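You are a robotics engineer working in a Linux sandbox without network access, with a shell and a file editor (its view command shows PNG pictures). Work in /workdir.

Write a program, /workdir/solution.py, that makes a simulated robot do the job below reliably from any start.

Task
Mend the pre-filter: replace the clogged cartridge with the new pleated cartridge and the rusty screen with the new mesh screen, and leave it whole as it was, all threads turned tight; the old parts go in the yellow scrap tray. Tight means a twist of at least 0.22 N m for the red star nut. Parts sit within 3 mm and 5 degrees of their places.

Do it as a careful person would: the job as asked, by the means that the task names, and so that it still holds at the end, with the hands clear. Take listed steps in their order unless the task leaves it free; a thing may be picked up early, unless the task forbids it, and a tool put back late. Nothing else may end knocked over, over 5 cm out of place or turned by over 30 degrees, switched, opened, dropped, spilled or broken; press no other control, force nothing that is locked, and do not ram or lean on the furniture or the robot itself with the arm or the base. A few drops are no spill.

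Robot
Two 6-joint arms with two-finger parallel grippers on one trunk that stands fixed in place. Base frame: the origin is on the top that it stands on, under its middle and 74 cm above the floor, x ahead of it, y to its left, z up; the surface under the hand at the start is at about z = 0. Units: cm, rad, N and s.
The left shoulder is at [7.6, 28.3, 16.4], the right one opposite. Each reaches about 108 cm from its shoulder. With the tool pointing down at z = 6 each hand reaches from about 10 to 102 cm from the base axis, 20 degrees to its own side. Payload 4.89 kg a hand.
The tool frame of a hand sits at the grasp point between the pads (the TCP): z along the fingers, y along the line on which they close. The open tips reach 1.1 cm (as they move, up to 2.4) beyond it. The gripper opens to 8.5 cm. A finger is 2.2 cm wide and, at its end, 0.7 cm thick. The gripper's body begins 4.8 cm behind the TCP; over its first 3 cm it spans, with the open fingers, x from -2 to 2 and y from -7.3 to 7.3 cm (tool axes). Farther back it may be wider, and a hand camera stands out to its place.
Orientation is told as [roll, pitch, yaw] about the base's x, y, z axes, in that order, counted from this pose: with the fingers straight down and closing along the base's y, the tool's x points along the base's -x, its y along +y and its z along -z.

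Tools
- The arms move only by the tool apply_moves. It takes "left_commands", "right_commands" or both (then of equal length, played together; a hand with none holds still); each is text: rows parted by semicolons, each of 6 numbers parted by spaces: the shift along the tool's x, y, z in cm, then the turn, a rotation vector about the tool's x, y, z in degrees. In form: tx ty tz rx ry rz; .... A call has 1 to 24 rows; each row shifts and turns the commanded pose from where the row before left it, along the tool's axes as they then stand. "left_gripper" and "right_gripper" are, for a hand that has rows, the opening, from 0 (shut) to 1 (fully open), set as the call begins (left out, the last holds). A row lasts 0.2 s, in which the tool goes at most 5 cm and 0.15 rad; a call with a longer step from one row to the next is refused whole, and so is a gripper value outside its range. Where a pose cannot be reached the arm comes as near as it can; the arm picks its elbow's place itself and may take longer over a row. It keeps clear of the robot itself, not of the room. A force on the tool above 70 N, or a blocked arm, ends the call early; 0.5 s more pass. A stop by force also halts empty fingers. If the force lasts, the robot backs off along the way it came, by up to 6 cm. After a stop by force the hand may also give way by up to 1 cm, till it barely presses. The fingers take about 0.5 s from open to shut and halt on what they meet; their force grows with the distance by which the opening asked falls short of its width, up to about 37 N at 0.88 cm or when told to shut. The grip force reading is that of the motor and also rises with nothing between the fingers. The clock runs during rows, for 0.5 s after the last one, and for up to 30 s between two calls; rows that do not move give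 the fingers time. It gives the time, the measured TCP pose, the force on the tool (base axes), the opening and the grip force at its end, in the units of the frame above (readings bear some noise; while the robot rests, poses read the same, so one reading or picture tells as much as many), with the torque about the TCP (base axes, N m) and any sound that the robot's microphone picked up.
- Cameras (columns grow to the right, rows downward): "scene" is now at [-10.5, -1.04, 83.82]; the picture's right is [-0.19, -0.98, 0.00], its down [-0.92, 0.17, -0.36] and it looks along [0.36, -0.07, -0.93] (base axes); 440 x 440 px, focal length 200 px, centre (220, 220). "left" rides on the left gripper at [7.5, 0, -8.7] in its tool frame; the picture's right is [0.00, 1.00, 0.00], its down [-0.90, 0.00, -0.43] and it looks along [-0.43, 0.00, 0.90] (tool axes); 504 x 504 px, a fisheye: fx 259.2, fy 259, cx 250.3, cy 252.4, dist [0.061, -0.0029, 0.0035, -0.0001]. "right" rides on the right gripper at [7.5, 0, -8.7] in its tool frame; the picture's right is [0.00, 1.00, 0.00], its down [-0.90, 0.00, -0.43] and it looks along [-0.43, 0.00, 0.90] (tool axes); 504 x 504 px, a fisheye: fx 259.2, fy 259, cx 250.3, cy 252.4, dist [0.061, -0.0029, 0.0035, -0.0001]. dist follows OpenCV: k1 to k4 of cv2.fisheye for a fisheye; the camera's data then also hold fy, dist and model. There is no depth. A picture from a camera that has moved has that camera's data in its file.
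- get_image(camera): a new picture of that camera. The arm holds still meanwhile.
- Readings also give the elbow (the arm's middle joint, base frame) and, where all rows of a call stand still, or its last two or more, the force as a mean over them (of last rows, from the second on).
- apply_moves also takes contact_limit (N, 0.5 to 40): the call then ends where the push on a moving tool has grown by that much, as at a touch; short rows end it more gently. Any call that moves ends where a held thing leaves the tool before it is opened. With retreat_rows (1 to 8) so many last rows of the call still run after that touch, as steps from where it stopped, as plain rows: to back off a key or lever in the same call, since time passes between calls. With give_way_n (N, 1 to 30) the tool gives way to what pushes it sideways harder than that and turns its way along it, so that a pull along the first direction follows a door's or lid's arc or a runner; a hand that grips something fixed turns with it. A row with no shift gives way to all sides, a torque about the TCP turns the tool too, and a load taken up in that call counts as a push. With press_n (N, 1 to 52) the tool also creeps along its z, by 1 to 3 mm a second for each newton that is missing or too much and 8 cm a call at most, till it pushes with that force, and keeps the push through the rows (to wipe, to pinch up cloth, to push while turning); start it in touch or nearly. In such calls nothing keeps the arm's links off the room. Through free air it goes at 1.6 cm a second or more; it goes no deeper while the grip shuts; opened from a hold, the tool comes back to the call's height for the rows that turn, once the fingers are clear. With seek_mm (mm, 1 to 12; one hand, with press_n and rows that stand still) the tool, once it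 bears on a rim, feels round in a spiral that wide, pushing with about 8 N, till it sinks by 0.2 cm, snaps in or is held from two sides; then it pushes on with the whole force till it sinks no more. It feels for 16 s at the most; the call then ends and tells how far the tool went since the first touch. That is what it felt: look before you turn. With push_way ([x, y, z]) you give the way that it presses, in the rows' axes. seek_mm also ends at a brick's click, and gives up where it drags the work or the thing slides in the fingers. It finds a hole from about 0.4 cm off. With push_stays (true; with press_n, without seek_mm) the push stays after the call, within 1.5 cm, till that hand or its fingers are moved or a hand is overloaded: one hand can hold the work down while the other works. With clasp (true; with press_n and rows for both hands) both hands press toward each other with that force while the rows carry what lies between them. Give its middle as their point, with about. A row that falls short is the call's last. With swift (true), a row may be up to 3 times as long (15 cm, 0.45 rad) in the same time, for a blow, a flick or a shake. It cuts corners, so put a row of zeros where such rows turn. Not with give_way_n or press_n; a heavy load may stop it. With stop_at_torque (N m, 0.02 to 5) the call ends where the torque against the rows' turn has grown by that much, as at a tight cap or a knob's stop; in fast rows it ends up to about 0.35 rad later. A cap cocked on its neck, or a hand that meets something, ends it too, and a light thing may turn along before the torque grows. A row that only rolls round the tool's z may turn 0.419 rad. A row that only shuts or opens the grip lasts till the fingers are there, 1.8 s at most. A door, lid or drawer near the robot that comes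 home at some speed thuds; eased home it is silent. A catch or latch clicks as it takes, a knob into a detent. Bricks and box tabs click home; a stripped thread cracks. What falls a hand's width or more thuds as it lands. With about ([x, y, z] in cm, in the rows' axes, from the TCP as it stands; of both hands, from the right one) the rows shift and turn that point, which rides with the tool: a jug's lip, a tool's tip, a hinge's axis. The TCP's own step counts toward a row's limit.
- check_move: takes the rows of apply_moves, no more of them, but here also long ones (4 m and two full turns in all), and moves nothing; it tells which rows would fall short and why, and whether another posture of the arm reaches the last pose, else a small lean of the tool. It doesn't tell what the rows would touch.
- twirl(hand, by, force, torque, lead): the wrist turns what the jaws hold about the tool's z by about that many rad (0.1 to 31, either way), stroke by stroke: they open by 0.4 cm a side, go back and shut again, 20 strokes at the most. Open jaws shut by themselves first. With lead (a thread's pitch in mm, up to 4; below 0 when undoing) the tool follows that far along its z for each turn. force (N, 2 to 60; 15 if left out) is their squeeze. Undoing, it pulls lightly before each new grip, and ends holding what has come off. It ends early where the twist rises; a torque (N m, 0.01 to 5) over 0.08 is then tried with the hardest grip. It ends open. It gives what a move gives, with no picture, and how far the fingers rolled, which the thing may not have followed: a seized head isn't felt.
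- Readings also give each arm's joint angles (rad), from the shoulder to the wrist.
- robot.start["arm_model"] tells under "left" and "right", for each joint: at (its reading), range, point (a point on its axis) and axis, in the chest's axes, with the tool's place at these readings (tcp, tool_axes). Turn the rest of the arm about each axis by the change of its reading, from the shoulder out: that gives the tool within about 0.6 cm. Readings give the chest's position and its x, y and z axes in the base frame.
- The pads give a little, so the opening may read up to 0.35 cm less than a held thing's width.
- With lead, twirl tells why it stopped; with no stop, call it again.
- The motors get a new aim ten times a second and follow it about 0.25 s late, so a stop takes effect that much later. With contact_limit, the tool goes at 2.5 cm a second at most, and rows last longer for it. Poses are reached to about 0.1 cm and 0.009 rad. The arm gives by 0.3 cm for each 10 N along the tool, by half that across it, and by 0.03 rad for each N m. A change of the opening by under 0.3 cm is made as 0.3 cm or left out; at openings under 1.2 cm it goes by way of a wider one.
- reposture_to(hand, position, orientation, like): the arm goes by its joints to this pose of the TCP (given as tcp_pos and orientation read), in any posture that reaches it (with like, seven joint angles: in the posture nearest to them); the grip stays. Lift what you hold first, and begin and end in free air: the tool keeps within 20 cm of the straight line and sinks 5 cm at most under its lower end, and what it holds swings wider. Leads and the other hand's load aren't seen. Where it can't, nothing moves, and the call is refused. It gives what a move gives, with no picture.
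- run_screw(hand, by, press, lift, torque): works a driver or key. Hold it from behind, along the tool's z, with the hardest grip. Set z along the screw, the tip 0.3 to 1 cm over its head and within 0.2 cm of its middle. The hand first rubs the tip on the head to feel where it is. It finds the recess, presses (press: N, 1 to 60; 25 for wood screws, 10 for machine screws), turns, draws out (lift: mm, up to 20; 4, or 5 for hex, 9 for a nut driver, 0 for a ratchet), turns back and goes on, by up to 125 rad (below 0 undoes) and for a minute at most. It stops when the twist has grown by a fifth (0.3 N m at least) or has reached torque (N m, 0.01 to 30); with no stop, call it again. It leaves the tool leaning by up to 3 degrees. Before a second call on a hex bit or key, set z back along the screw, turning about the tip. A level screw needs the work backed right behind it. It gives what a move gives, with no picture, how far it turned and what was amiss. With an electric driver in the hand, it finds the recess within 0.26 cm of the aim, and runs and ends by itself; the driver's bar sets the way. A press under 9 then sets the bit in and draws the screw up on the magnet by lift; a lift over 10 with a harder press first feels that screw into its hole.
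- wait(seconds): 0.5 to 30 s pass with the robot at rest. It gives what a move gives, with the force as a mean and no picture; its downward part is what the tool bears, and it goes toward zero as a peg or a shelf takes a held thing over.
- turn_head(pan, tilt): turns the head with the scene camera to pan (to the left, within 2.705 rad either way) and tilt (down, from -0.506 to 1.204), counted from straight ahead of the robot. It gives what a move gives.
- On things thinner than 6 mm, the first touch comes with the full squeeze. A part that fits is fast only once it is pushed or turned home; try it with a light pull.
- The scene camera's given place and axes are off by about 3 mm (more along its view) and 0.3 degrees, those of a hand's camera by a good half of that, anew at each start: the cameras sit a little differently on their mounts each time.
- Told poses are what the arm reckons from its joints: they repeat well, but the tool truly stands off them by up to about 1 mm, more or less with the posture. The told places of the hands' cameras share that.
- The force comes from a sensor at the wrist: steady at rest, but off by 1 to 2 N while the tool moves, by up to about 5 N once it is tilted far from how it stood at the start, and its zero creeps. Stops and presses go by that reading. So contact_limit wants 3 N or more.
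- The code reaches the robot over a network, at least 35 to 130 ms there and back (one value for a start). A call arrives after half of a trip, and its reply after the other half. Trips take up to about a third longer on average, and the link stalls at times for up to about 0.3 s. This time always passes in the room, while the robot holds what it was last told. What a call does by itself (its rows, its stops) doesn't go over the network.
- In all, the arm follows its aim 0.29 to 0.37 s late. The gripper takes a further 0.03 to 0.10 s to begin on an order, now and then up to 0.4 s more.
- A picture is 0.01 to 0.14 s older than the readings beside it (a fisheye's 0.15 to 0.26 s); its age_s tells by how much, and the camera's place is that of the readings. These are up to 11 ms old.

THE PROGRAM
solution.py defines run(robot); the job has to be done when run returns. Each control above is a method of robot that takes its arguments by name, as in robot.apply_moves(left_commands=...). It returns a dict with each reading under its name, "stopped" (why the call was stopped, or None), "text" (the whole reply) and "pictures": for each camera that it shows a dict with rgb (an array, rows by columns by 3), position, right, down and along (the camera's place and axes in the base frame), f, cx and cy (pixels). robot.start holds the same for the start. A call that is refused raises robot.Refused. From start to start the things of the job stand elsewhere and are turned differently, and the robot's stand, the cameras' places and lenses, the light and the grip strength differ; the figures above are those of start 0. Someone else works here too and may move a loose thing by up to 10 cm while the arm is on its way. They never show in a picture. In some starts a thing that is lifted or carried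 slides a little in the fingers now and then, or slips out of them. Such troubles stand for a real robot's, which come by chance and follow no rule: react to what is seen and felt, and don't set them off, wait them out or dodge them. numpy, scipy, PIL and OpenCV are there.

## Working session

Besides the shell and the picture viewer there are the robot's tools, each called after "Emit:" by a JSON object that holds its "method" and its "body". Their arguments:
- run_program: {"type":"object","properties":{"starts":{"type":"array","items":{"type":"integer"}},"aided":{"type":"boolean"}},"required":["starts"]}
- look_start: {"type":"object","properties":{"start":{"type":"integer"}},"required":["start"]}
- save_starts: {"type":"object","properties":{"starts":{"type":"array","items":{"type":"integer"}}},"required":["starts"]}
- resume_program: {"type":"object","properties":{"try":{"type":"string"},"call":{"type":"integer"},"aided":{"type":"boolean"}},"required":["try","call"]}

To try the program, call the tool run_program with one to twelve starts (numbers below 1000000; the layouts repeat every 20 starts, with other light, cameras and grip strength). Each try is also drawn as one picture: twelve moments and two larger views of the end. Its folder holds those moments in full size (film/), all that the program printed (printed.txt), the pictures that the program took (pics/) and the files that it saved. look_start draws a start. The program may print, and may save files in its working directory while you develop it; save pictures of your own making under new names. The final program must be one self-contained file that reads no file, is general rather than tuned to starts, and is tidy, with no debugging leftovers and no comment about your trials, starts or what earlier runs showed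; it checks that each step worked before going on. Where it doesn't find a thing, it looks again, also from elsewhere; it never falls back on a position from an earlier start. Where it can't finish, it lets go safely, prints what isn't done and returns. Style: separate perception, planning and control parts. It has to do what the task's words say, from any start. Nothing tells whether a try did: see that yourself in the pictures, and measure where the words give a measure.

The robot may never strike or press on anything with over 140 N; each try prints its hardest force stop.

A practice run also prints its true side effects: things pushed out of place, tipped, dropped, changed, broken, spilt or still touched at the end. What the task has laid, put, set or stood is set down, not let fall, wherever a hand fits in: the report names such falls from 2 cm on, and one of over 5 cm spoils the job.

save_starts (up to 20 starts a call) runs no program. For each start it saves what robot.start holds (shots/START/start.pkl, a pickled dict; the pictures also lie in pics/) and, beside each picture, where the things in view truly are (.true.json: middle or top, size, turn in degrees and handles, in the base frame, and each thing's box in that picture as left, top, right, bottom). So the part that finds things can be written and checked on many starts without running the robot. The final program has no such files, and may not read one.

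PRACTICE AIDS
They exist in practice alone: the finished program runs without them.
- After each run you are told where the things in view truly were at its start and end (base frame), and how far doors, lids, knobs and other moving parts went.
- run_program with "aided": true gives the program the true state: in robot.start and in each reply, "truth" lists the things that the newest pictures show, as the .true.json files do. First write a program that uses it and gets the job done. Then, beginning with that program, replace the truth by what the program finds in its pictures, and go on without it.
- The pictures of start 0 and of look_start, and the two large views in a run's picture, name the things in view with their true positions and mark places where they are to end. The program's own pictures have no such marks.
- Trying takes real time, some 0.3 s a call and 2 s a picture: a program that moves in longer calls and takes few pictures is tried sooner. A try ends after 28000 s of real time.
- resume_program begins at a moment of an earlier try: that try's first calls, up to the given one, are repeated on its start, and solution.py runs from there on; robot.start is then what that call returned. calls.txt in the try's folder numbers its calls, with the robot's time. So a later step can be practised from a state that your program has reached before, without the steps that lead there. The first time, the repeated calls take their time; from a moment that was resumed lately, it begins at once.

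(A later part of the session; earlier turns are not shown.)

View /workdir/v/scenes.png

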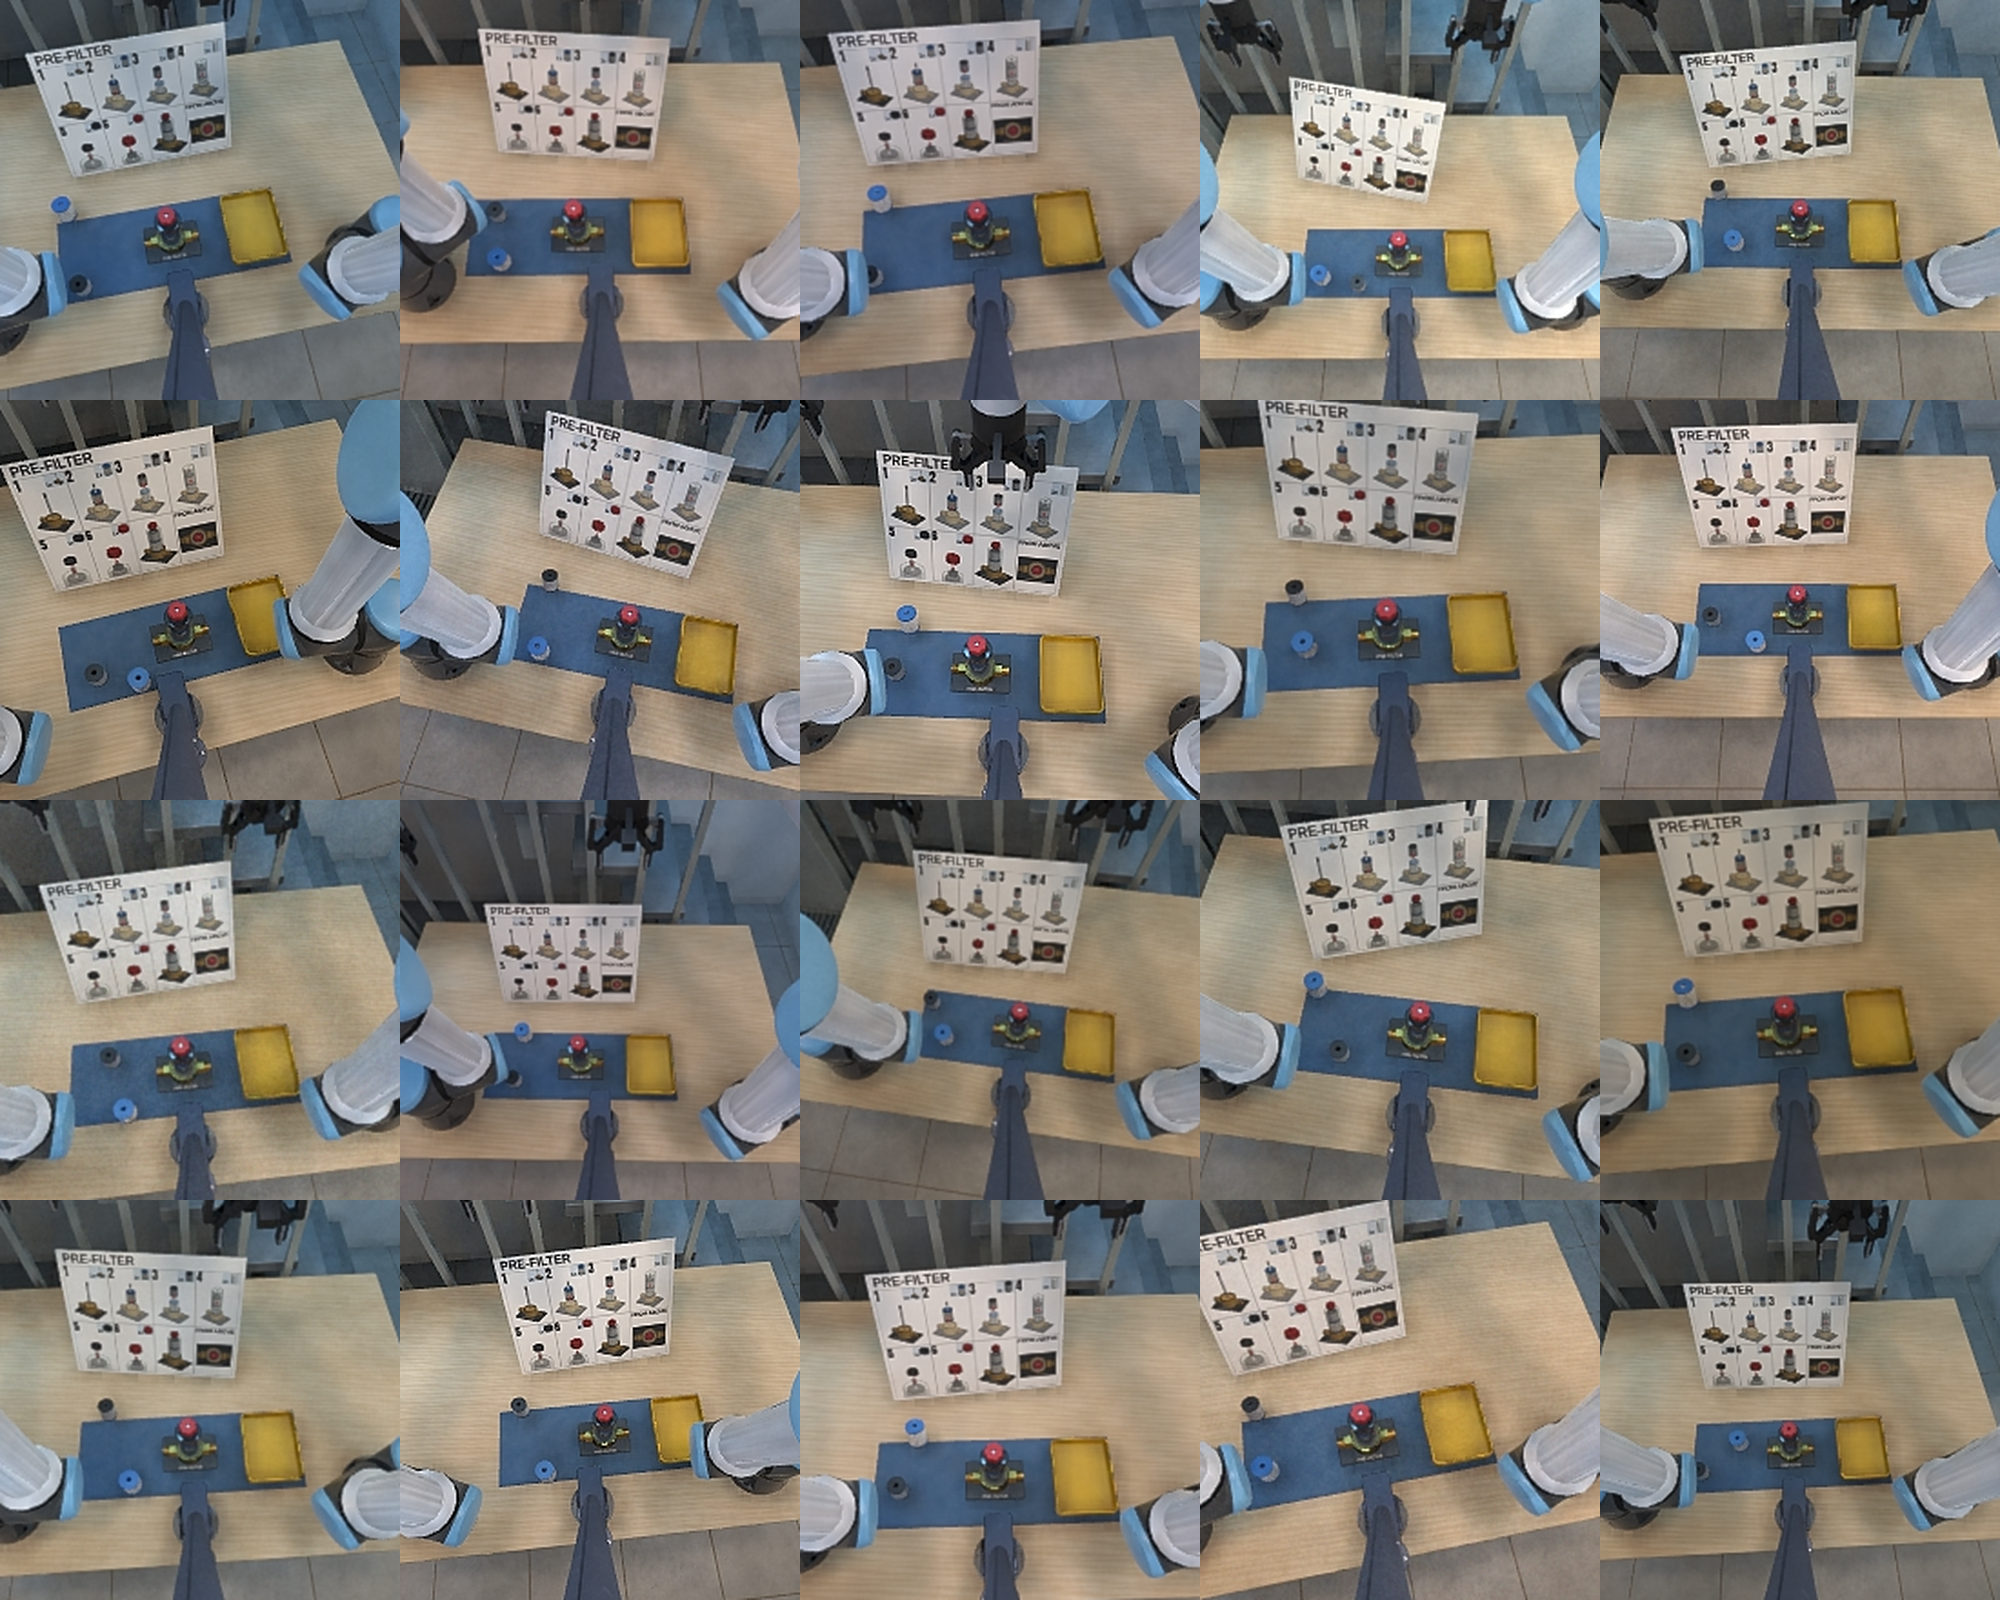

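```bash
mkdir -p /workdir/dev && cd /workdir/dev && cat > lib0.py <<'EOF'
import numpy as np, time, pickle
from scipy.spatial.transform import Rotation as Rot
R0 = np.diag([-1., 1., -1.])
def rot_of(o): return Rot.from_euler('xyz', o).as_matrix() @ R0
def ori_of(R): return Rot.from_matrix(R @ R0.T).as_euler('xyz')
def Rz(a): return Rot.from_euler('z', a, degrees=True).as_matrix()
def Ry(a): return Rot.from_euler('y', a, degrees=True).as_matrix()
def Rx(a): return Rot.from_euler('x', a, degrees=True).as_matrix()
def tool(yaw, tilt=0):
    """fingers point toward heading yaw by tilt deg; camera on the lower/back side for tilt<0"""
    return Rz(yaw) @ Ry(-tilt) @ R0
class Bot:
    def __init__(s, robot):
        s.r = robot; s.last = robot.start
    def pose(s, h): return np.array(s.last[h+'_tcp_pos']), rot_of(s.last[h+'_orientation'])
    def rows(s, h, p, R, step=4.5, ang=0.14):
        p0, Q0 = s.pose(h)
        R = Q0 if R is None else R
        rv = Rot.from_matrix(Q0.T @ R).as_rotvec()
        n = max(1, int(np.ceil(max(np.linalg.norm(p-p0)/step, np.linalg.norm(rv)/ang))))
        out = []
        for i in range(n):
            Q = Q0 @ Rot.from_rotvec(rv*i/n).as_matrix()
            out.append(np.r_[Q.T @ (p-p0)/n, np.degrees(rv/n)])
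        return out
    def send(s, h, rows, grip=None, **kw):
        for i in range(0, len(rows), 24):
            a = {h+'_commands': ';'.join(' '.join('%.4f' % v for v in r) for r in rows[i:i+24])}
            if grip is not None: a[h+'_gripper'] = grip
            s.last = s.r.apply_moves(**a, **kw)
            if s.last['stopped']: break
        return s.last
    def move(s, h, p, R=None, grip=None, step=4.5, **kw):
        p = np.array(p, float)
        s.send(h, s.rows(h, p, R, step), grip, **kw)
        s.show(h, 'move %s' % np.round(p, 2))
        return s.last
    def grip(s, h, g, n=1):
        s.send(h, [np.zeros(6)]*n, g); s.show(h, 'grip %.2f' % g)
    def show(s, h, tag=''):
        l = s.last
        print(h[0], tag, 't', l['time_s'], 'p', l[h+'_tcp_pos'], 'o', l[h+'_orientation'], 'F', l[h+'_contact_force'], 'T', l[h+'_torque'], 'w', l[h+'_width'], l[h+'_finger_force'], 'q', np.round(l[h+'_joint angles'],2).tolist(), 'STOP ' + str(l['stopped']) if l['stopped'] else '')
    def pic(s, cam):
        r = s.r.get_image(camera=cam)
        return r['pictures'][cam]
EOF
cat > e1.py <<'EOF'
def run(robot):
    b = Bot(robot)
    h='right'
    b.move(h,[25,-10,40],tool(0))
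    print(b.last['text']); print(list(b.last.keys()), list(b.last.get('pictures',{}).keys()))
    b.move(h,[27,0,28],tool(0,45)); b.pic(h)
    b.move(h,[25,-10,35],tool(0,0))
    b.move(h,[17,-10,30],tool(90,0))
    b.move(h,[17,0.5,23],tool(90,0)); b.pic(h)
    b.move(h,[17,-8,23],tool(90,0)); 
    b.move(h,[17,-8,14],tool(90,60)); b.pic(h); b.pic('scene')
    b.move(h,[17,-8,9],tool(90,70)); b.pic(h)
    h='left'
    b.move(h,[25,22,35],tool(0))
    b.move(h,[20,20,25],tool(-90)); b.pic(h)
    b.move(h,[29,24.7,11],tool(-90)); b.pic(h)
    b.move(h,[10,20,11],tool(-90)); b.pic(h); b.pic('scene'); b.pic('right')
    print(b.last.get('truth'))
EOF
cat lib0.py e1.py > ../solution.py
```

```text
(no output)
```

Emit:
{"method": "run_program", "body": {"starts": [0], "aided": true}}

```text
start 0: the program ran to its end; ended at 24 s after 22 calls; force stops 0; side effects: none; picture: runs/002_start0/film.png
truly, at the start (base frame, cm): pleated cartridge middle [29.0, 24.7, 3.1], turned -138.0 degrees; mesh screen middle [10.0, 22.1, 2.9], turned 160.0 degrees; clear sight dome middle [17.0, 0.5, 9.9], turned -90.0 degrees; red star nut middle [17.0, 0.5, 17.2], turned -90.0 degrees; clogged cartridge middle [17.0, 0.5, 7.4], turned -90.0 degrees; rusty screen middle [17.0, 0.5, 12.4], turned -90.0 degrees; scrap tray top [17.0, -19.0, 1.0], turned -90.0 degrees; pre-filter leaflet middle [49.2, 2.1, 13.3], turned -88.0 degrees
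truly, at the end (base frame, cm): pleated cartridge middle [29.0, 24.7, 3.1], turned -138.0 degrees; mesh screen middle [10.0, 22.1, 2.9], turned 160.0 degrees; clear sight dome middle [17.0, 0.5, 9.9], turned -90.0 degrees; black sealing collar middle [17.0, 0.5, 15.8], turned -90.0 degrees; red star nut middle [17.0, 0.5, 17.2], turned -90.0 degrees; clogged cartridge middle [17.0, 0.5, 7.4], turned -90.0 degrees; rusty screen middle [17.0, 0.5, 12.4], turned -90.0 degrees; brass pre-filter head middle [17.0, 0.5, 9.2], turned -90.0 degrees; blue service board middle [17.0, 0.5, 0.3], turned -90.0 degrees; yellow scrap tray middle [17.0, -19.0, 2.1], turned -90.0 degrees; pre-filter leaflet middle [49.2, 2.1, 13.3], turned -88.0 degrees
.777, 1.569] F [1.9, 0.3, -0.4] T [-0.02, 0.23, 0.19] w 8.51 0.1 q [0.28, -0.82, 0.0, 2.77, 2.22, 0.83, -1.19] 
r move [17. -8.  9.] t 14.4 p [16.99, -8.03, 16.34] o [-0.002, -0.775, 1.569] F [1.7, 0.4, -0.6] T [-0.01, 0.21, 0.18] w 8.51 0.2 q [0.28, -0.81, 0.0, 2.76, 2.22, 0.83, -1.19] 
l move [25. 22. 35.] t 16.8 p [24.95, 22.06, 35.01] o [0.002, -0.004, 0.002] F [-0.3, 0.0, 0.1] T [0.03, -0.04, 0.0] w 8.51 0.1 q [0.3, -0.61, 0.0, 1.98, 1.37, 1.57, 0.31] 
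l move [20. 20. 25.] t 20.0 p [19.99, 19.98, 25.03] o [-0.005, 0.0, -1.574] F [0.1, 0.0, 0.0] T [0.02, 0.01, 0.02] w 8.51 0.0 q [0.46, -0.68, 0.0, 2.26, 1.57, 1.57, -1.11] 
l move [29.  24.7 11. ] t 21.6 p [29.05, 24.63, 11.04] o [-0.004, -0.002, -1.574] F [0.1, 0.0, -0.1] T [-0.01, -0.01, 0.02] w 8.51 0.0 q [0.16, -0.45, 0.0, 2.54, 2.08, 1.57, -1.42] 
l move [10. 20. 11.] t 23.4 p [10.01, 20.01, 10.91] o [0.007, 0.0, -1.564] F [-0.9, 0.1, 0.2] T [-0.01, -0.11, 0.0] w 8.51 0.2 q [0.75, -0.77, 0.0, 2.65, 1.89, 1.57, -0.81] 
[{'name': 'pleated cartridge', 'centre': [29.0, 24.7, 3.1], 'size': [4.4, 4.4, 5.5], 'yaw': -138.0, 'tilt': 10, 'foot_top_z': [-0.2, 6.3]}, {'name': 'mesh screen', 'centre': [10.0, 22.1, 2.9], 'size': [4.0, 4.0, 4.5], 'yaw': 160.0, 'tilt': 0, 'foot_top_z': [0.6, 5.1]}, {'name': 'clear sight dome', 'centre': [17.0, 0.5, 9.9], 'size': [5.6, 5.6, 10.7], 'yaw': -90.0, 'tilt': 0, 'foot_top_z': [4.6, 15.3]}, {'name': 'black sealing collar', 'centre': [17.0, 0.5, 15.8], 'size': [2.6, 2.6, 1.0], 'yaw': -90.0, 'tilt': 0, 'foot_top_z': [15.3, 16.3]}, {'name': 'red star nut', 'centre': [17.0, 0.5, 17.2], 'size': [3.6, 3.6, 1.8], 'yaw': -90.0, 'tilt': 0, 'foot_top_z': [16.3, 18.1]}, {'name': 'clogged cartridge', 'centre': [17.0, 0.5, 7.4], 'size': [4.4, 4.4, 5.5], 'yaw': -90.0, 'tilt': 0, 'foot_top_z': [4.6, 10.1]}, {'name': 'rusty screen', 'centre': [17.0, 0.5, 12.4], 'size': [4.0, 4.0, 4.5], 'yaw': -90.0, 'tilt': 0, 'foot_top_z': [10.1, 14.6]}, {'name': 'brass pre-filter head', 'centre': [17.0, 0.5, 9.2], 'size': [13.0, 9.0, 17.1], 'yaw': -90.0, 'tilt': 0, 'foot_top_z': [0.6, 17.7]}, {'name': 'blue service board', 'centre': [17.0, 0.5, 0.3], 'size': [54.0, 20.0, 0.6], 'yaw': -90.0, 'tilt': 0, 'foot_top_z': [0.0, 0.6]}, {'name': 'yellow scrap tray', 'centre': [17.0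, -19.0, 2.1], 'size': [13.0, 17.0, 3.0], 'yaw': -90.0, 'tilt': 0, 'foot_top_z': [0.6, 3.6]}, {'name': 'pre-filter leaflet', 'centre': [49.2, 2.1, 13.3], 'size': [42.0, 19.3, 26.5], 'yaw': -88.0, 'tilt': 0, 'foot_top_z': [0.0, 26.5]}]
```

```bash
cd /workdir/runs/002_start0; ls . pics film; cat printed.txt | cut -c1-260; cat calls.txt | cut -c1-150
```

```text
.:
calls.txt
film
film.png
pics
printed.txt
solution.py

film:
00_0s.png
01_5s.png
02_5s.png
03_11s.png
04_11s.png
05_13s.png
06_13s.png
07_20s.png
08_20s.png
09_24s.png
10_24s.png
11_24s.png

pics:
000_left.json
000_left.png
000_right.json
000_right.png
000_scene.json
000_scene.png
003_right.json
003_right.png
008_right.json
008_right.png
012_right.json
012_right.png
013_scene.json
013_scene.png
015_right.json
015_right.png
019_left.json
019_left.png
021_left.json
021_left.png
023_left.json
023_left.png
024_scene.json
024_scene.png
025_right.json
025_right.png
r move [ 25. -10.  40.] t 1.3 p [24.93, -10.01, 39.97] o [0.0, -0.004, 0.0] F [1.3, 0.1, -0.9] T [0.0, 0.2, 0.0] w 8.51 0.0 q [0.67, -0.33, 0.0, 1.71, 1.38, 1.57, 0.67] 
time_s: 1.3
left_tcp_pos: [57.56, 34.59, 39.79]
left_orientation: [0.0, 0.0, 0.002]
left_contact_force: [0.0, 0.0, -0.1]
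left_torque: [-0.01, -0.01, -0.01]
left_width: 8.51
left_finger_force: 0.0
left_joint angles: [-0.119, 0.035, 0.0, 1.405, 1.44, 1.571, -0.117]
left_elbow: [7.62, 41.51, 58.9]
right_tcp_pos: [24.93, -10.01, 39.97]
right_orientation: [0.0, -0.004, 0.0]
right_contact_force: [1.3, 0.1, -0.9]
right_torque: [0.0, 0.2, 0.0]
right_width: 8.51
right_finger_force: 0.0
right_joint angles: [0.668, -0.332, 0.0, 1.709, 1.379, 1.573, 0.668]
right_elbow: [-5.28, -50.0, 56.61]
right joints allow a turn about the tool's z of: [2.269, -3.665]
chest position: [0.01, 0.0, 16.39]
chest axes: [[1.0, -0.0001, 0.0], [0.0001, 1.0, 0.0], [0.0, 0.0, 1.0]]
head pan, tilt: [-0.187, 1.201]
['stopped', 'text', 'time_s', 'left_tcp_pos', 'left_orientation', 'left_contact_force', 'left_torque', 'left_width', 'left_finger_force', 'left_joint angles', 'left_elbow', 'right_tcp_pos', 'right_orientation', 'right_contact_force', 'right_torque', 'right_wid
r move [27.  0. 28.] t 3.2 p [26.99, 0.0, 28.09] o [0.003, -0.783, -0.005] F [2.0, 1.7, -0.6] T [-0.16, 0.14, -0.17] w 8.51 0.1 q [1.15, -0.11, 0.0, 2.13, 2.41, 2.27, 1.02] 
r move [ 25. -10.  35.] t 5.4 p [25.02, -9.96, 35.0] o [0.0, 0.002, 0.0] F [0.0, 0.4, -0.9] T [-0.06, 0.01, 0.0] w 8.51 0.1 q [0.67, -0.34, 0.0, 1.84, 1.5, 1.57, 0.67] 
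r move [ 17. -10.  30.] t 8.6 p [17.04, -10.1, 29.88] o [-0.002, 0.004, 1.574] F [1.0, 0.0, -0.2] T [0.01, 0.15, 0.0] w 8.51 0.0 q [0.83, -0.44, 0.0, 2.03, 1.59, 1.57, -0.74] 
r move [17.   0.5 23. ] t 9.9 p [16.96, 0.5, 23.05] o [0.006, 0.0, 1.573] F [0.6, -0.2, 0.1] T [0.04, 0.08, 0.0] w 8.51 0.1 q [1.0, -0.13, 0.0, 2.0, 1.86, 1.57, -0.57] 
r move [17. -8. 23.] t 11.1 p [16.99, -7.97, 22.98] o [-0.004, -0.007, 1.572] F [0.3, 0.4, 0.2] T [-0.07, 0.04, 0.01] w 8.51 0.2 q [0.87, -0.36, 0.0, 2.17, 1.81, 1.57, -0.7] 
r move [17. -8. 14.] t 13.3 p [17.0, -8.02, 16.34] o [-0.002, -0.777, 1.569] F [1.9, 0.3, -0.4] T [-0.02, 0.23, 0.19] w 8.51 0.1 q [0.28, -0.82, 0.0, 2.77, 2.22, 0.83, -1.19] 
r move [17. -8.  9.] t 14.4 p [16.99, -8.03, 16.34] o [-0.002, -0.775, 1.569] F [1.7, 0.4, -0.6] T [-0.01, 0.21, 0.18] w 8.51 0.2 q [0.28, -0.81, 0.0, 2.76, 2.22, 0.83, -1.19] 
l move [25. 22. 35.] t 16.8 p [24.95, 22.06, 35.01] o [0.002, -0.004, 0.002] F [-0.3, 0.0, 0.1] T [0.03, -0.04, 0.0] w 8.51 0.1 q [0.3, -0.61, 0.0, 1.98, 1.37, 1.57, 0.31] 
l move [20. 20. 25.] t 20.0 p [19.99, 19.98, 25.03] o [-0.005, 0.0, -1.574] F [0.1, 0.0, 0.0] T [0.02, 0.01, 0.02] w 8.51 0.0 q [0.46, -0.68, 0.0, 2.26, 1.57, 1.57, -1.11] 
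l move [29.  24.7 11. ] t 21.6 p [29.05, 24.63, 11.04] o [-0.004, -0.002, -1.574] F [0.1, 0.0, -0.1] T [-0.01, -0.01, 0.02] w 8.51 0.0 q [0.16, -0.45, 0.0, 2.54, 2.08, 1.57, -1.42] 
l move [10. 20. 11.] t 23.4 p [10.01, 20.01, 10.91] o [0.007, 0.0, -1.564] F [-0.9, 0.1, 0.2] T [-0.01, -0.11, 0.0] w 8.51 0.2 q [0.75, -0.77, 0.0, 2.65, 1.89, 1.57, -0.81] 
[{'name': 'pleated cartridge', 'centre': [29.0, 24.7, 3.1], 'size': [4.4, 4.4, 5.5], 'yaw': -138.0, 'tilt': 10, 'foot_top_z': [-0.2, 6.3]}, {'name': 'mesh screen', 'centre': [10.0, 22.1, 2.9], 'size': [4.0, 4.0, 4.5], 'yaw': 160.0, 'tilt': 0, 'foot_top_z': [0.
1 1.3 s apply_moves
2 3.2 s apply_moves
3 3.4 s get_image
4 5.4 s apply_moves
5 8.6 s apply_moves
6 9.9 s apply_moves
7 10.0 s get_image
8 11.1 s apply_moves
9 13.3 s apply_moves
10 13.4 s get_image
11 13.5 s get_image
12 14.4 s apply_moves
13 14.5 s get_image
14 16.8 s apply_moves
15 20.0 s apply_moves
16 20.1 s get_image
17 21.6 s apply_moves
18 21.7 s get_image
19 23.4 s apply_moves
20 23.5 s get_image
21 23.6 s get_image
22 23.7 s get_image
```

View /workdir/runs/002_start0/film.png

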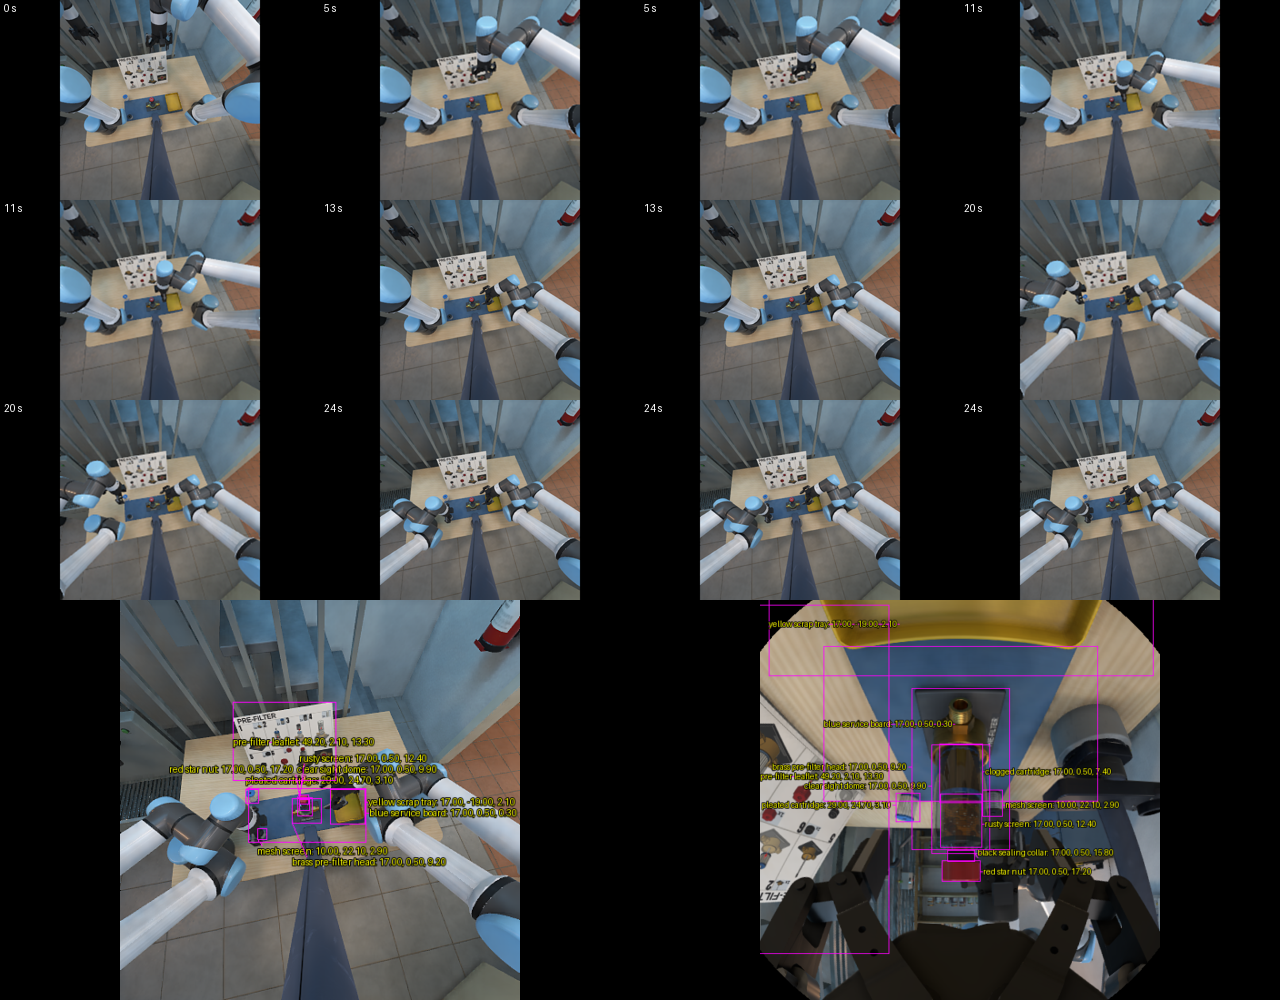

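```bash
cd /workdir; cat > dev/mont.py <<'EOF'
import sys
from PIL import Image, ImageDraw
# usage: mont.py out cols size file[:l,t,r,b] ...
out, cols, size = sys.argv[1], int(sys.argv[2]), int(sys.argv[3])
fs = sys.argv[4:]
rows = (len(fs)+cols-1)//cols
W = Image.new('RGB', (cols*size, rows*size))
for i, f in enumerate(fs):
    n = f.split(':'); im = Image.open(n[0]).convert('RGB')
    if len(n) > 1: im = im.crop(tuple(int(v) for v in n[1].split(',')))
    s = size/max(im.size); im = im.resize((int(im.size[0]*s), int(im.size[1]*s)), Image.LANCZOS)
    ImageDraw.Draw(im).text((3, 3), n[0].split('/')[-1], fill=(255, 255, 0))
    W.paste(im, ((i % cols)*size, (i//cols)*size))
W.save(out)
EOF
P=runs/002_start0/pics; python3 dev/mont.py v/a.png 3 600 $P/003_right.png $P/008_right.png $P/012_right.png $P/019_left.png $P/021_left.png $P/023_left.png
```

```text
(no output)
```

View /workdir/v/a.png

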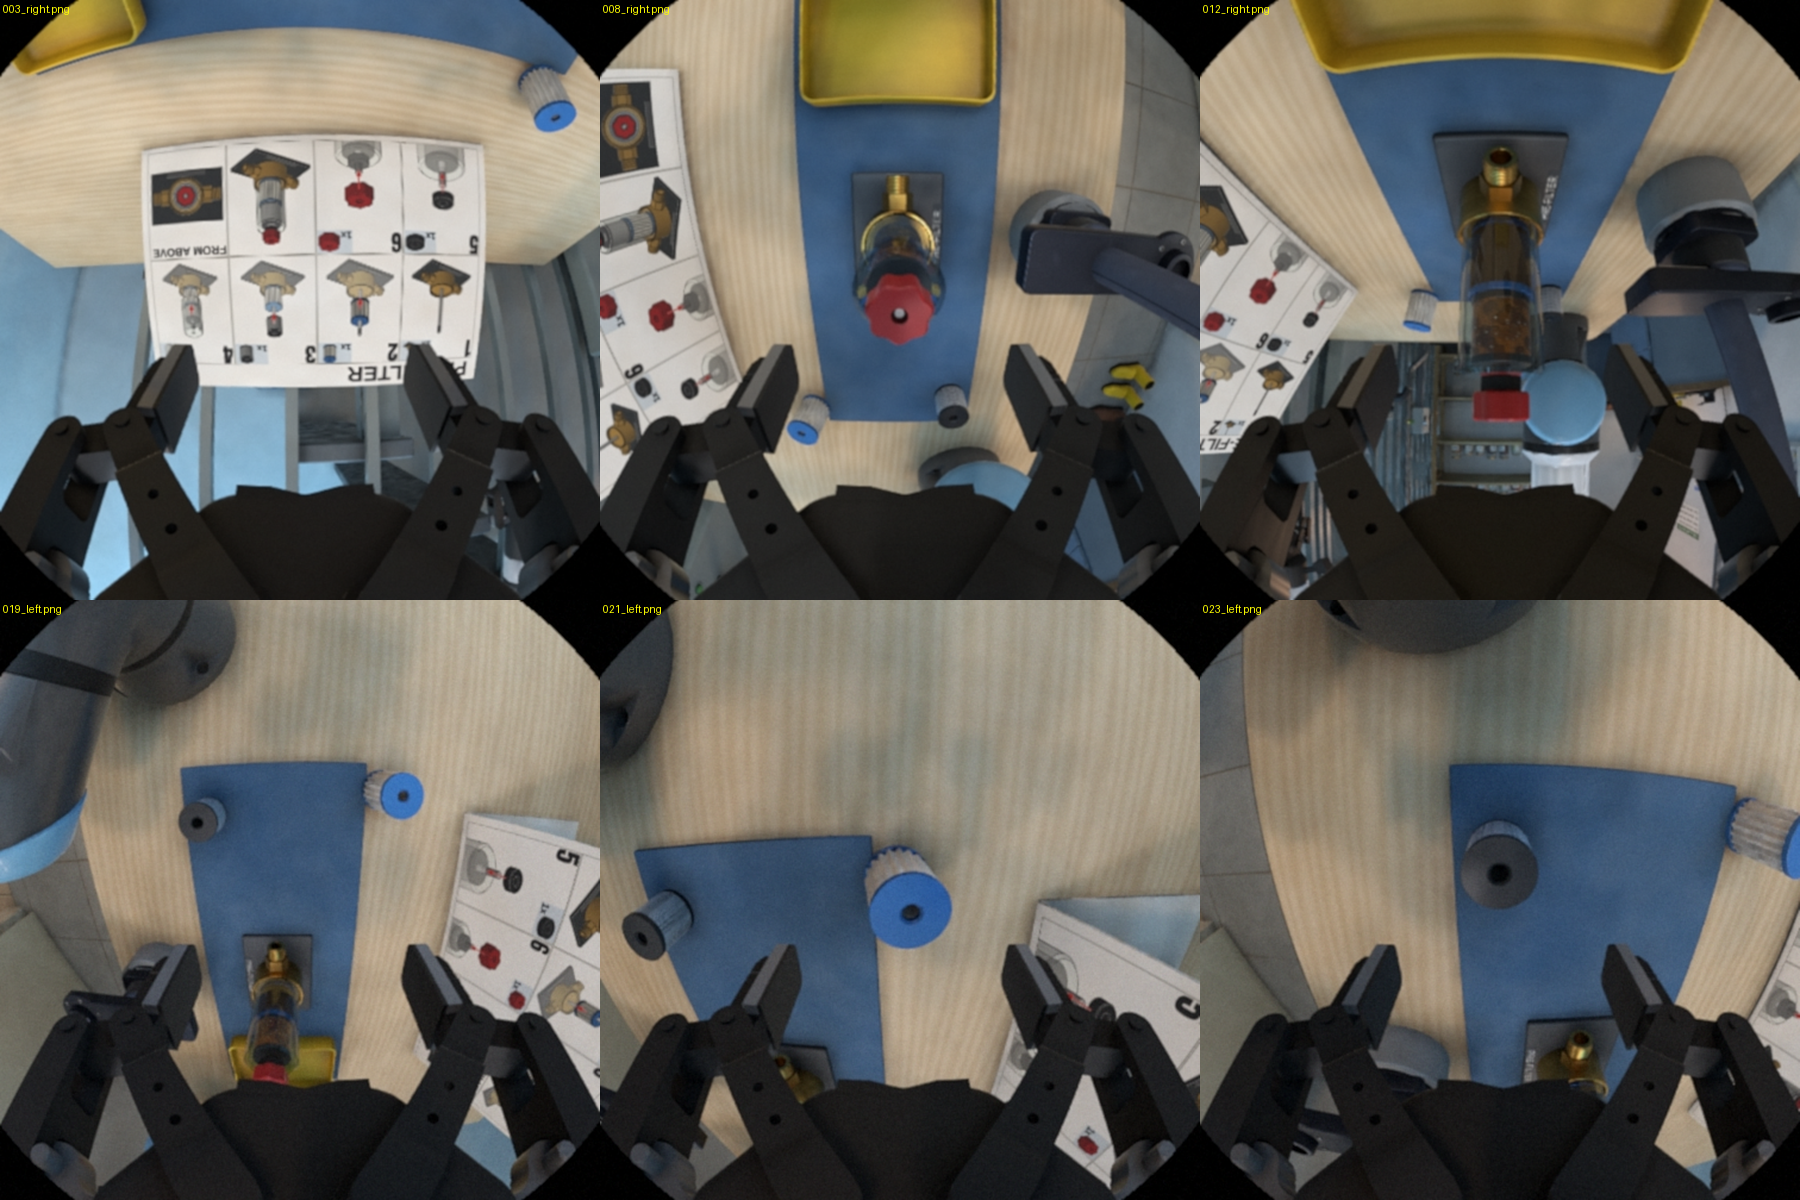

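```bash
cd /workdir; python3 -c "
from PIL import Image
P='runs/002_start0/pics/'
a=Image.open(P+'003_right.png').crop((110,105,415,330)).rotate(180).resize((1220,900),Image.LANCZOS)
b=Image.open(P+'012_right.png').crop((180,100,330,370)).rotate(180).resize((500,900),Image.LANCZOS)
W=Image.new('RGB',(1720,900));W.paste(a,(0,0));W.paste(b,(1220,0));W.save('v/a.png')"
```

```text
(no output)
```

View /workdir/v/a.png

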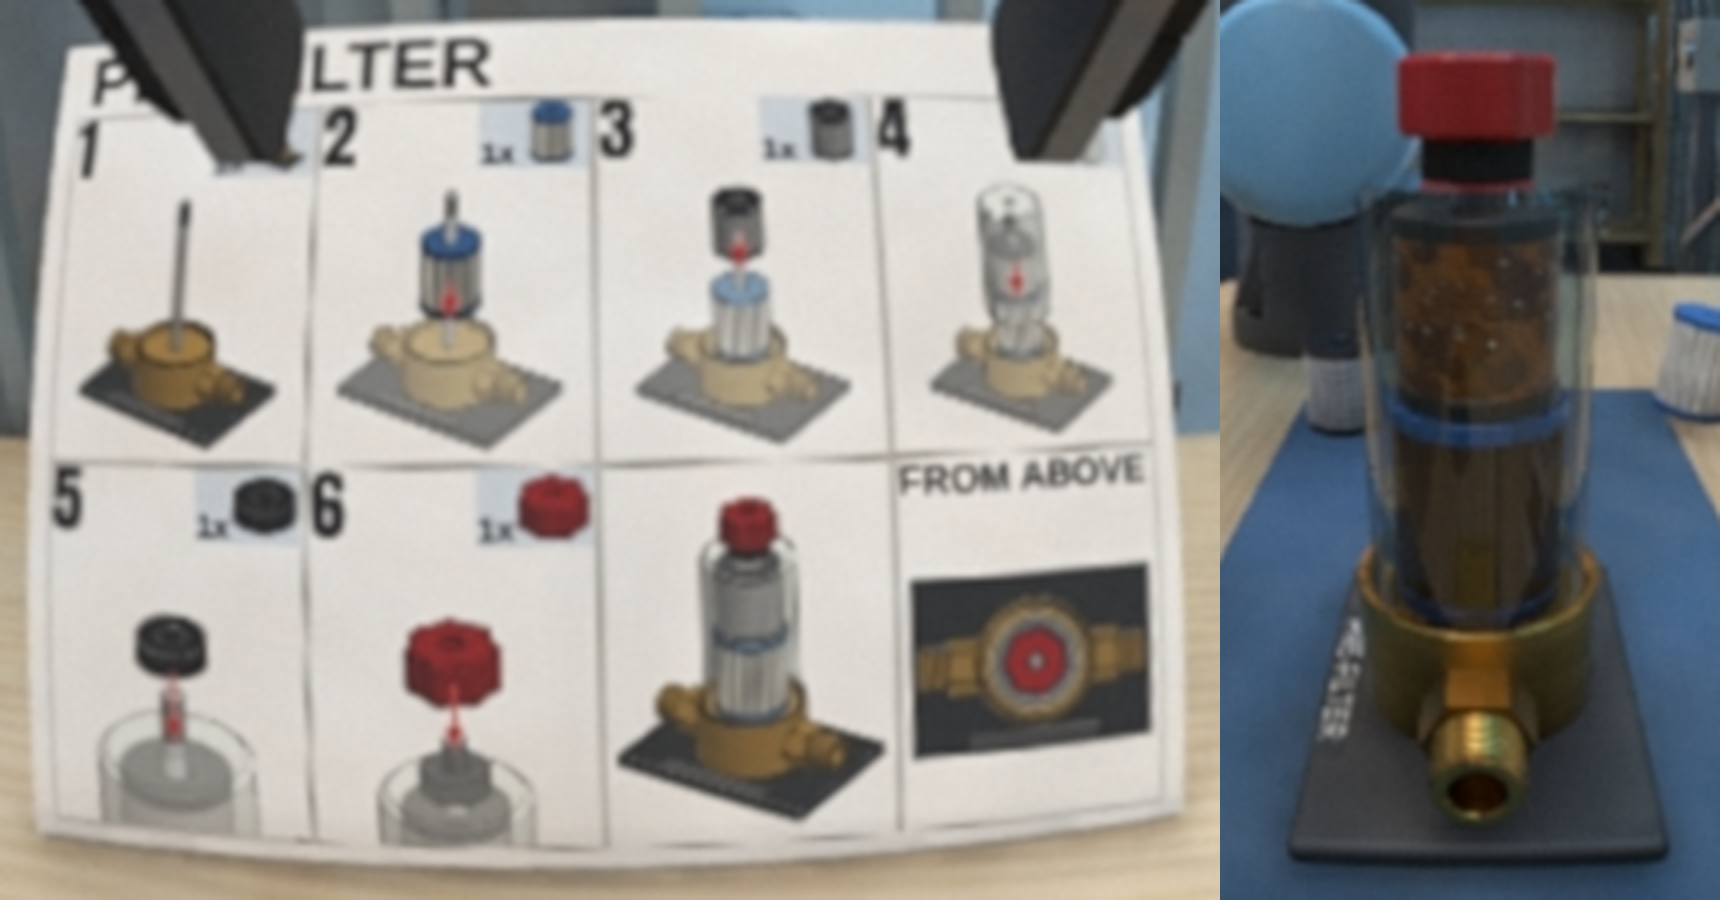

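```bash
cd /workdir/dev && cat > e2.py <<'EOF'
def chk(b, h, poses):
    p0, Q0 = b.pose(h); rows=[]
    for p, R in poses:
        p=np.array(p,float)
        rows.append(np.r_[Q0.T@(p-p0), np.degrees(Rot.from_matrix(Q0.T@R).as_rotvec())]); p0,Q0=p,R
    return b.r.check_move(**{h+'_commands': ';'.join(' '.join('%.3f'%v for v in r) for r in rows)})
def run(robot):
    b = Bot(robot)
    h='left'
    b.move(h,[25,22,35],tool(0))
    r=chk(b,h,[([20,20,25],tool(0,-41)),([10,24,4.5],tool(0,-41))]); print(r)
    r=chk(b,h,[([20,20,25],tool(0,-41)),([17,0,9],tool(0,-41))]); print(r)
    r=chk(b,h,[([20,20,25],tool(0,0)),([5,5,5],tool(0,0))]); print(r)
    for P in [(17,0.5,8.6),(17,5.5,8.6),(17,-4.5,8.6),(10,24.6,4.5),(10,20,4.5),(9.2,6.3,4.5),(9,11,4.5),(17,24,4.5),(28,24,4.5),(20,15,4.5)]:
        s=''
        for yaw in range(-150,181,30):
            R=tool(yaw,-41)
            try:
                r=chk(b,h,[([22,15,30],tool(yaw/2,0)),([22,15,30],tool(yaw,0)),([22,15,30],R),((P[0],P[1],28),R),(P,R)])
                print(P,yaw,r['text'].replace('\n',' | ')[:260])
            except robot.Refused as e: print(P,yaw,'REF',e)
    print(robot.wait(seconds=0.5)['time_s'])
EOF
cat lib0.py e2.py > ../solution.py
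```

```text
(no output)
```

Emit:
{"method": "run_program", "body": {"starts": [0], "aided": true}}

```text
start 0: the program ran to its end; ended at 16 s after 125 calls; force stops 0; side effects: none; picture: runs/003_start0/film.png
truly, at the start (base frame, cm): pleated cartridge middle [29.0, 24.7, 3.1], turned -138.0 degrees; mesh screen middle [10.0, 22.1, 2.9], turned 160.0 degrees; clear sight dome middle [17.0, 0.5, 9.9], turned -90.0 degrees; red star nut middle [17.0, 0.5, 17.2], turned -90.0 degrees; clogged cartridge middle [17.0, 0.5, 7.4], turned -90.0 degrees; rusty screen middle [17.0, 0.5, 12.4], turned -90.0 degrees; scrap tray top [17.0, -19.0, 1.0], turned -90.0 degrees; pre-filter leaflet middle [49.2, 2.1, 13.3], turned -88.0 degrees
truly, at the end (base frame, cm): pleated cartridge middle [29.0, 24.7, 3.1], turned -138.0 degrees; mesh screen middle [10.0, 22.1, 2.9], turned 160.0 degrees; clear sight dome middle [17.0, 0.5, 9.9], turned -90.0 degrees; red star nut middle [17.0, 0.5, 17.2], turned -90.0 degrees; clogged cartridge middle [17.0, 0.5, 7.4], turned -90.0 degrees; rusty screen middle [17.0, 0.5, 12.4], turned -90.0 degrees; scrap tray top [17.0, -19.0, 1.0], turned -90.0 degrees; pre-filter leaflet middle [49.2, 2.1, 13.3], turned -88.0 degrees; brass pre-filter head middle [17.0, 0.5, 9.2], turned -90.0 degrees; blue service board middle [17.0, 0.5, 0.3], turned -90.0 degrees
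4, 4.5) -90 every row is in reach
(28, 24, 4.5) -60 every row is in reach
(28, 24, 4.5) -30 every row is in reach
(28, 24, 4.5) 0 every row is in reach
(28, 24, 4.5) 30 every row is in reach
(28, 24, 4.5) 60 every row is in reach
(28, 24, 4.5) 90 left hand would fall short: row 5 (row 5: the arm would meet the robot's body; short by 12.5 cm and 0.0 rad; no clear posture reaches the last pose from here; it does with the tool turned by [-0.192, 0.14, -0.122] rad about the base axes)
(28, 24, 4.5) 120 left hand would fall short: row 4, 5 (row 4: the arm would meet the robot's body; short by 3.8 cm and 0.0 rad; no clear posture reaches the last pose from here; it does with the tool turned by [0.227, 0.122, 0.0] rad about the base axes)
(28, 24, 4.5) 150 left hand would fall short: row 2, 3, 4, 5 (row 2: joint 6 at its end (1 is at the shoulder); short by 0.1 cm and 0.14 rad; no clear posture reaches the last pose from here; it does with the tool turned by [0.14, 0.227, 0.0] rad about the base axes)
(28, 24, 4.5) 180 left hand would fall short: row 2, 3, 4, 5 (row 2: joint 6 at its end (1 is at the shoulder); short by 0.1 cm and 0.681 rad; another posture of the arm reaches the last pose)
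(20, 15, 4.5) -150 every row is in reach
(20, 15, 4.5) -120 every row is in reach
(20, 15, 4.5) -90 every row is in reach
(20, 15, 4.5) -60 every row is in reach
(20, 15, 4.5) -30 every row is in reach
(20, 15, 4.5) 0 every row is in reach
(20, 15, 4.5) 30 every row is in reach
(20, 15, 4.5) 60 every row is in reach
(20, 15, 4.5) 90 left hand would fall short: row 5 (row 5: the arm would meet the robot's body; short by 7.8 cm and 0.0 rad; no clear posture reaches the last pose from here; it does with the tool turned by [-0.192, 0.14, -0.122] rad about the base axes)
(20, 15, 4.5) 120 left hand would fall short: row 5 (row 5: the arm would meet the robot's body; short by 12.9 cm and 0.0 rad; no clear posture reaches the last pose from here; it does with the tool turned by [0.087, 0.209, -0.122] rad about the base axes)
(20, 15, 4.5) 150 left hand would fall short: row 2, 3, 4, 5 (row 2: joint 6 at its end (1 is at the shoulder); short by 0.1 cm and 0.14 rad; another posture of the arm reaches the last pose)
(20, 15, 4.5) 180 left hand would fall short: row 2, 3, 4, 5 (row 2: joint 6 at its end (1 is at the shoulder); short by 0.1 cm and 0.681 rad; no clear posture reaches the last pose from here; it does with the tool turned by [0.192, 0.0, 0.175] rad about the base axes)
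15.7
```

```bash
cd /workdir/runs/003_start0; sed -n 2,4p printed.txt | cut -c1-500; python3 - <<'EOF'
import re,collections
d=collections.OrderedDict()
for l in open('printed.txt'):
    m=re.match(r'(\(.*?\)) (-?\d+) (.*)',l)
    if m:
        t=m[3]
        s='ok' if 'every' in t else ('J' if 'joint' in t else 'B')+''.join(re.search(r'row ([\d, ]+) \(',t)[1].split(', '))[:1]+':'+re.search(r'short by ([\d.]+)',t)[1]
        d.setdefault(m[1],[]).append(s)
print(' '*18,' '.join('%8d'%y for y in range(-150,181,30)))
for k,v in d.items(): print('%18s'%k,' '.join('%8s'%x for x in v))
EOF
```

```text
{'stopped': None, 'text': "left hand would fall short: row 2 (row 2: the arm would meet the robot's body; short by 2.6 cm and 0.0 rad; no clear posture reaches the last pose from here; it does with the tool turned by [0.0, 0.262, 0.0] rad about the base axes)", 'left hand would fall short': "row 2 (row 2: the arm would meet the robot's body; short by 2.6 cm and 0.0 rad; no clear posture reaches the last pose from here; it does with the tool turned by [0.0, 0.262, 0.0] rad about the base axes)", 
{'stopped': None, 'text': 'every row is in reach', 'every row is in reach': '', 'truth': [{'name': 'pleated cartridge', 'centre': [29.0, 24.7, 3.1], 'size': [4.4, 4.4, 5.5], 'yaw': -138.0, 'tilt': 10, 'foot_top_z': [-0.2, 6.3]}, {'name': 'mesh screen', 'centre': [10.0, 22.1, 2.9], 'size': [4.0, 4.0, 4.5], 'yaw': 160.0, 'tilt': 0, 'foot_top_z': [0.6, 5.1]}, {'name': 'clear sight dome', 'centre': [17.0, 0.5, 9.9], 'size': [5.6, 5.6, 10.7], 'yaw': -90.0, 'tilt': 0, 'foot_top_z': [4.6, 15.3]}, {'nam
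{'stopped': None, 'text': "left hand would fall short: row 2 (row 2: the arm would meet the robot's body; short by 1.8 cm and 0.0 rad; no clear posture reaches the last pose from here; it does with the tool turned by [-0.262, 0.0, 0.0] rad about the base axes)", 'left hand would fall short': "row 2 (row 2: the arm would meet the robot's body; short by 1.8 cm and 0.0 rad; no clear posture reaches the last pose from here; it does with the tool turned by [-0.262, 0.0, 0.0] rad about the base axes)"
                       -150     -120      -90      -60      -30        0       30       60       90      120      150      180
    (17, 0.5, 8.6)       ok       ok   B4:1.3   B4:9.3  B4:11.1   B4:1.2       ok       ok       ok       ok   J2:0.1   J2:0.1
    (17, 5.5, 8.6)       ok       ok       ok       ok   B4:5.9       ok       ok       ok   B5:4.9   B5:6.5   J2:0.1   J2:0.1
   (17, -4.5, 8.6)   B5:0.3       ok   B4:6.6  B4:15.0  B4:15.9   B4:6.8       ok       ok       ok   J4:4.0   J2:0.1   J2:0.1
   (10, 24.6, 4.5)       ok       ok       ok       ok       ok  B5:19.0   B4:1.7   B4:3.3  B4:10.1  B4:13.2   J2:0.1   J2:0.1
     (10, 20, 4.5)       ok       ok       ok       ok       ok  B5:12.8  B5:21.4  B5:23.2   B4:7.0  B4:10.4   J2:0.1   J2:0.1
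   (9.2, 6.3, 4.5)   B4:3.7   B5:7.3   B5:3.1       ok       ok       ok       ok   B5:4.7  B5:12.8   J4:3.1   J2:0.1   J2:0.1
      (9, 11, 4.5)   B4:2.7   B5:7.9       ok       ok       ok       ok       ok   B5:6.3  B5:12.0   J4:0.7   J2:0.1   J2:0.1
     (17, 24, 4.5)   B5:1.9       ok       ok       ok       ok       ok  B5:18.7   B4:0.6   B4:5.1   B4:8.3   J2:0.1   J2:0.1
     (28, 24, 4.5)   B5:1.2       ok       ok       ok       ok       ok       ok       ok  B5:12.5   B4:3.8   J2:0.1   J2:0.1
     (20, 15, 4.5)       ok       ok       ok       ok       ok       ok       ok       ok   B5:7.8  B5:12.9   J2:0.1   J2:0.1
```

```bash
cd /workdir/dev && cat > e3.py <<'EOF'
def run(robot):
    b = Bot(robot)
    b.move('right',[35,-40,42],tool(60,0))
    b.move('right',[32,-27,16],tool(120,35))
    h='left'
    b.move(h,[25,15,38],tool(0))
    b.move(h,[22,12,20],tool(-90))
    for i in range(3):
        b.last=robot.wait(seconds=0.5); b.show(h,'wait')
    for i in range(2):
        b.grip(h,1.0)
    for i in range(4):
        b.move(h,[22,12,20],tool(-90))
    for i in range(4):
        b.send(h,[np.array([0.03,0,0,0,0,0])]); b.show(h,'x+.03')
    for g in (0,0.3,0.52,0.66,1.0):
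        b.move(h,[20,15,4.5],tool(-90),grip=g)
        b.move(h,[20,15,0.5],tool(-90),step=0.2,contact_limit=4)
        b.last=robot.wait(seconds=0.5); b.show(h,'wait')
    b.move(h,[20,15,25],tool(-90))
    b.move(h,[17,0.5,25],tool(-90)); b.pic(h)
    b.move(h,[17,0.5,18.9],tool(-90),grip=0.65); b.move(h,[17,0.5,18.9],tool(-90)); b.pic(h); b.pic('right')
    for i in range(3):
        b.last=robot.twirl(hand=h,by=-6.28,force=20,lead=-1.5); print(b.last['text'].split('\n')[0], b.last['stopped'], [ (k,v) for k,v in b.last.items() if not k.startswith(('left_','right_')) and k not in('text','truth')]); b.show(h,'twirl')
        b.pic(h); b.last=robot.get_image(camera='right')
        print([t for t in b.last['truth'] if 'nut' in t['name']])
EOF
cat lib0.py e3.py > ../solution.py
```

```text
(no output)
```

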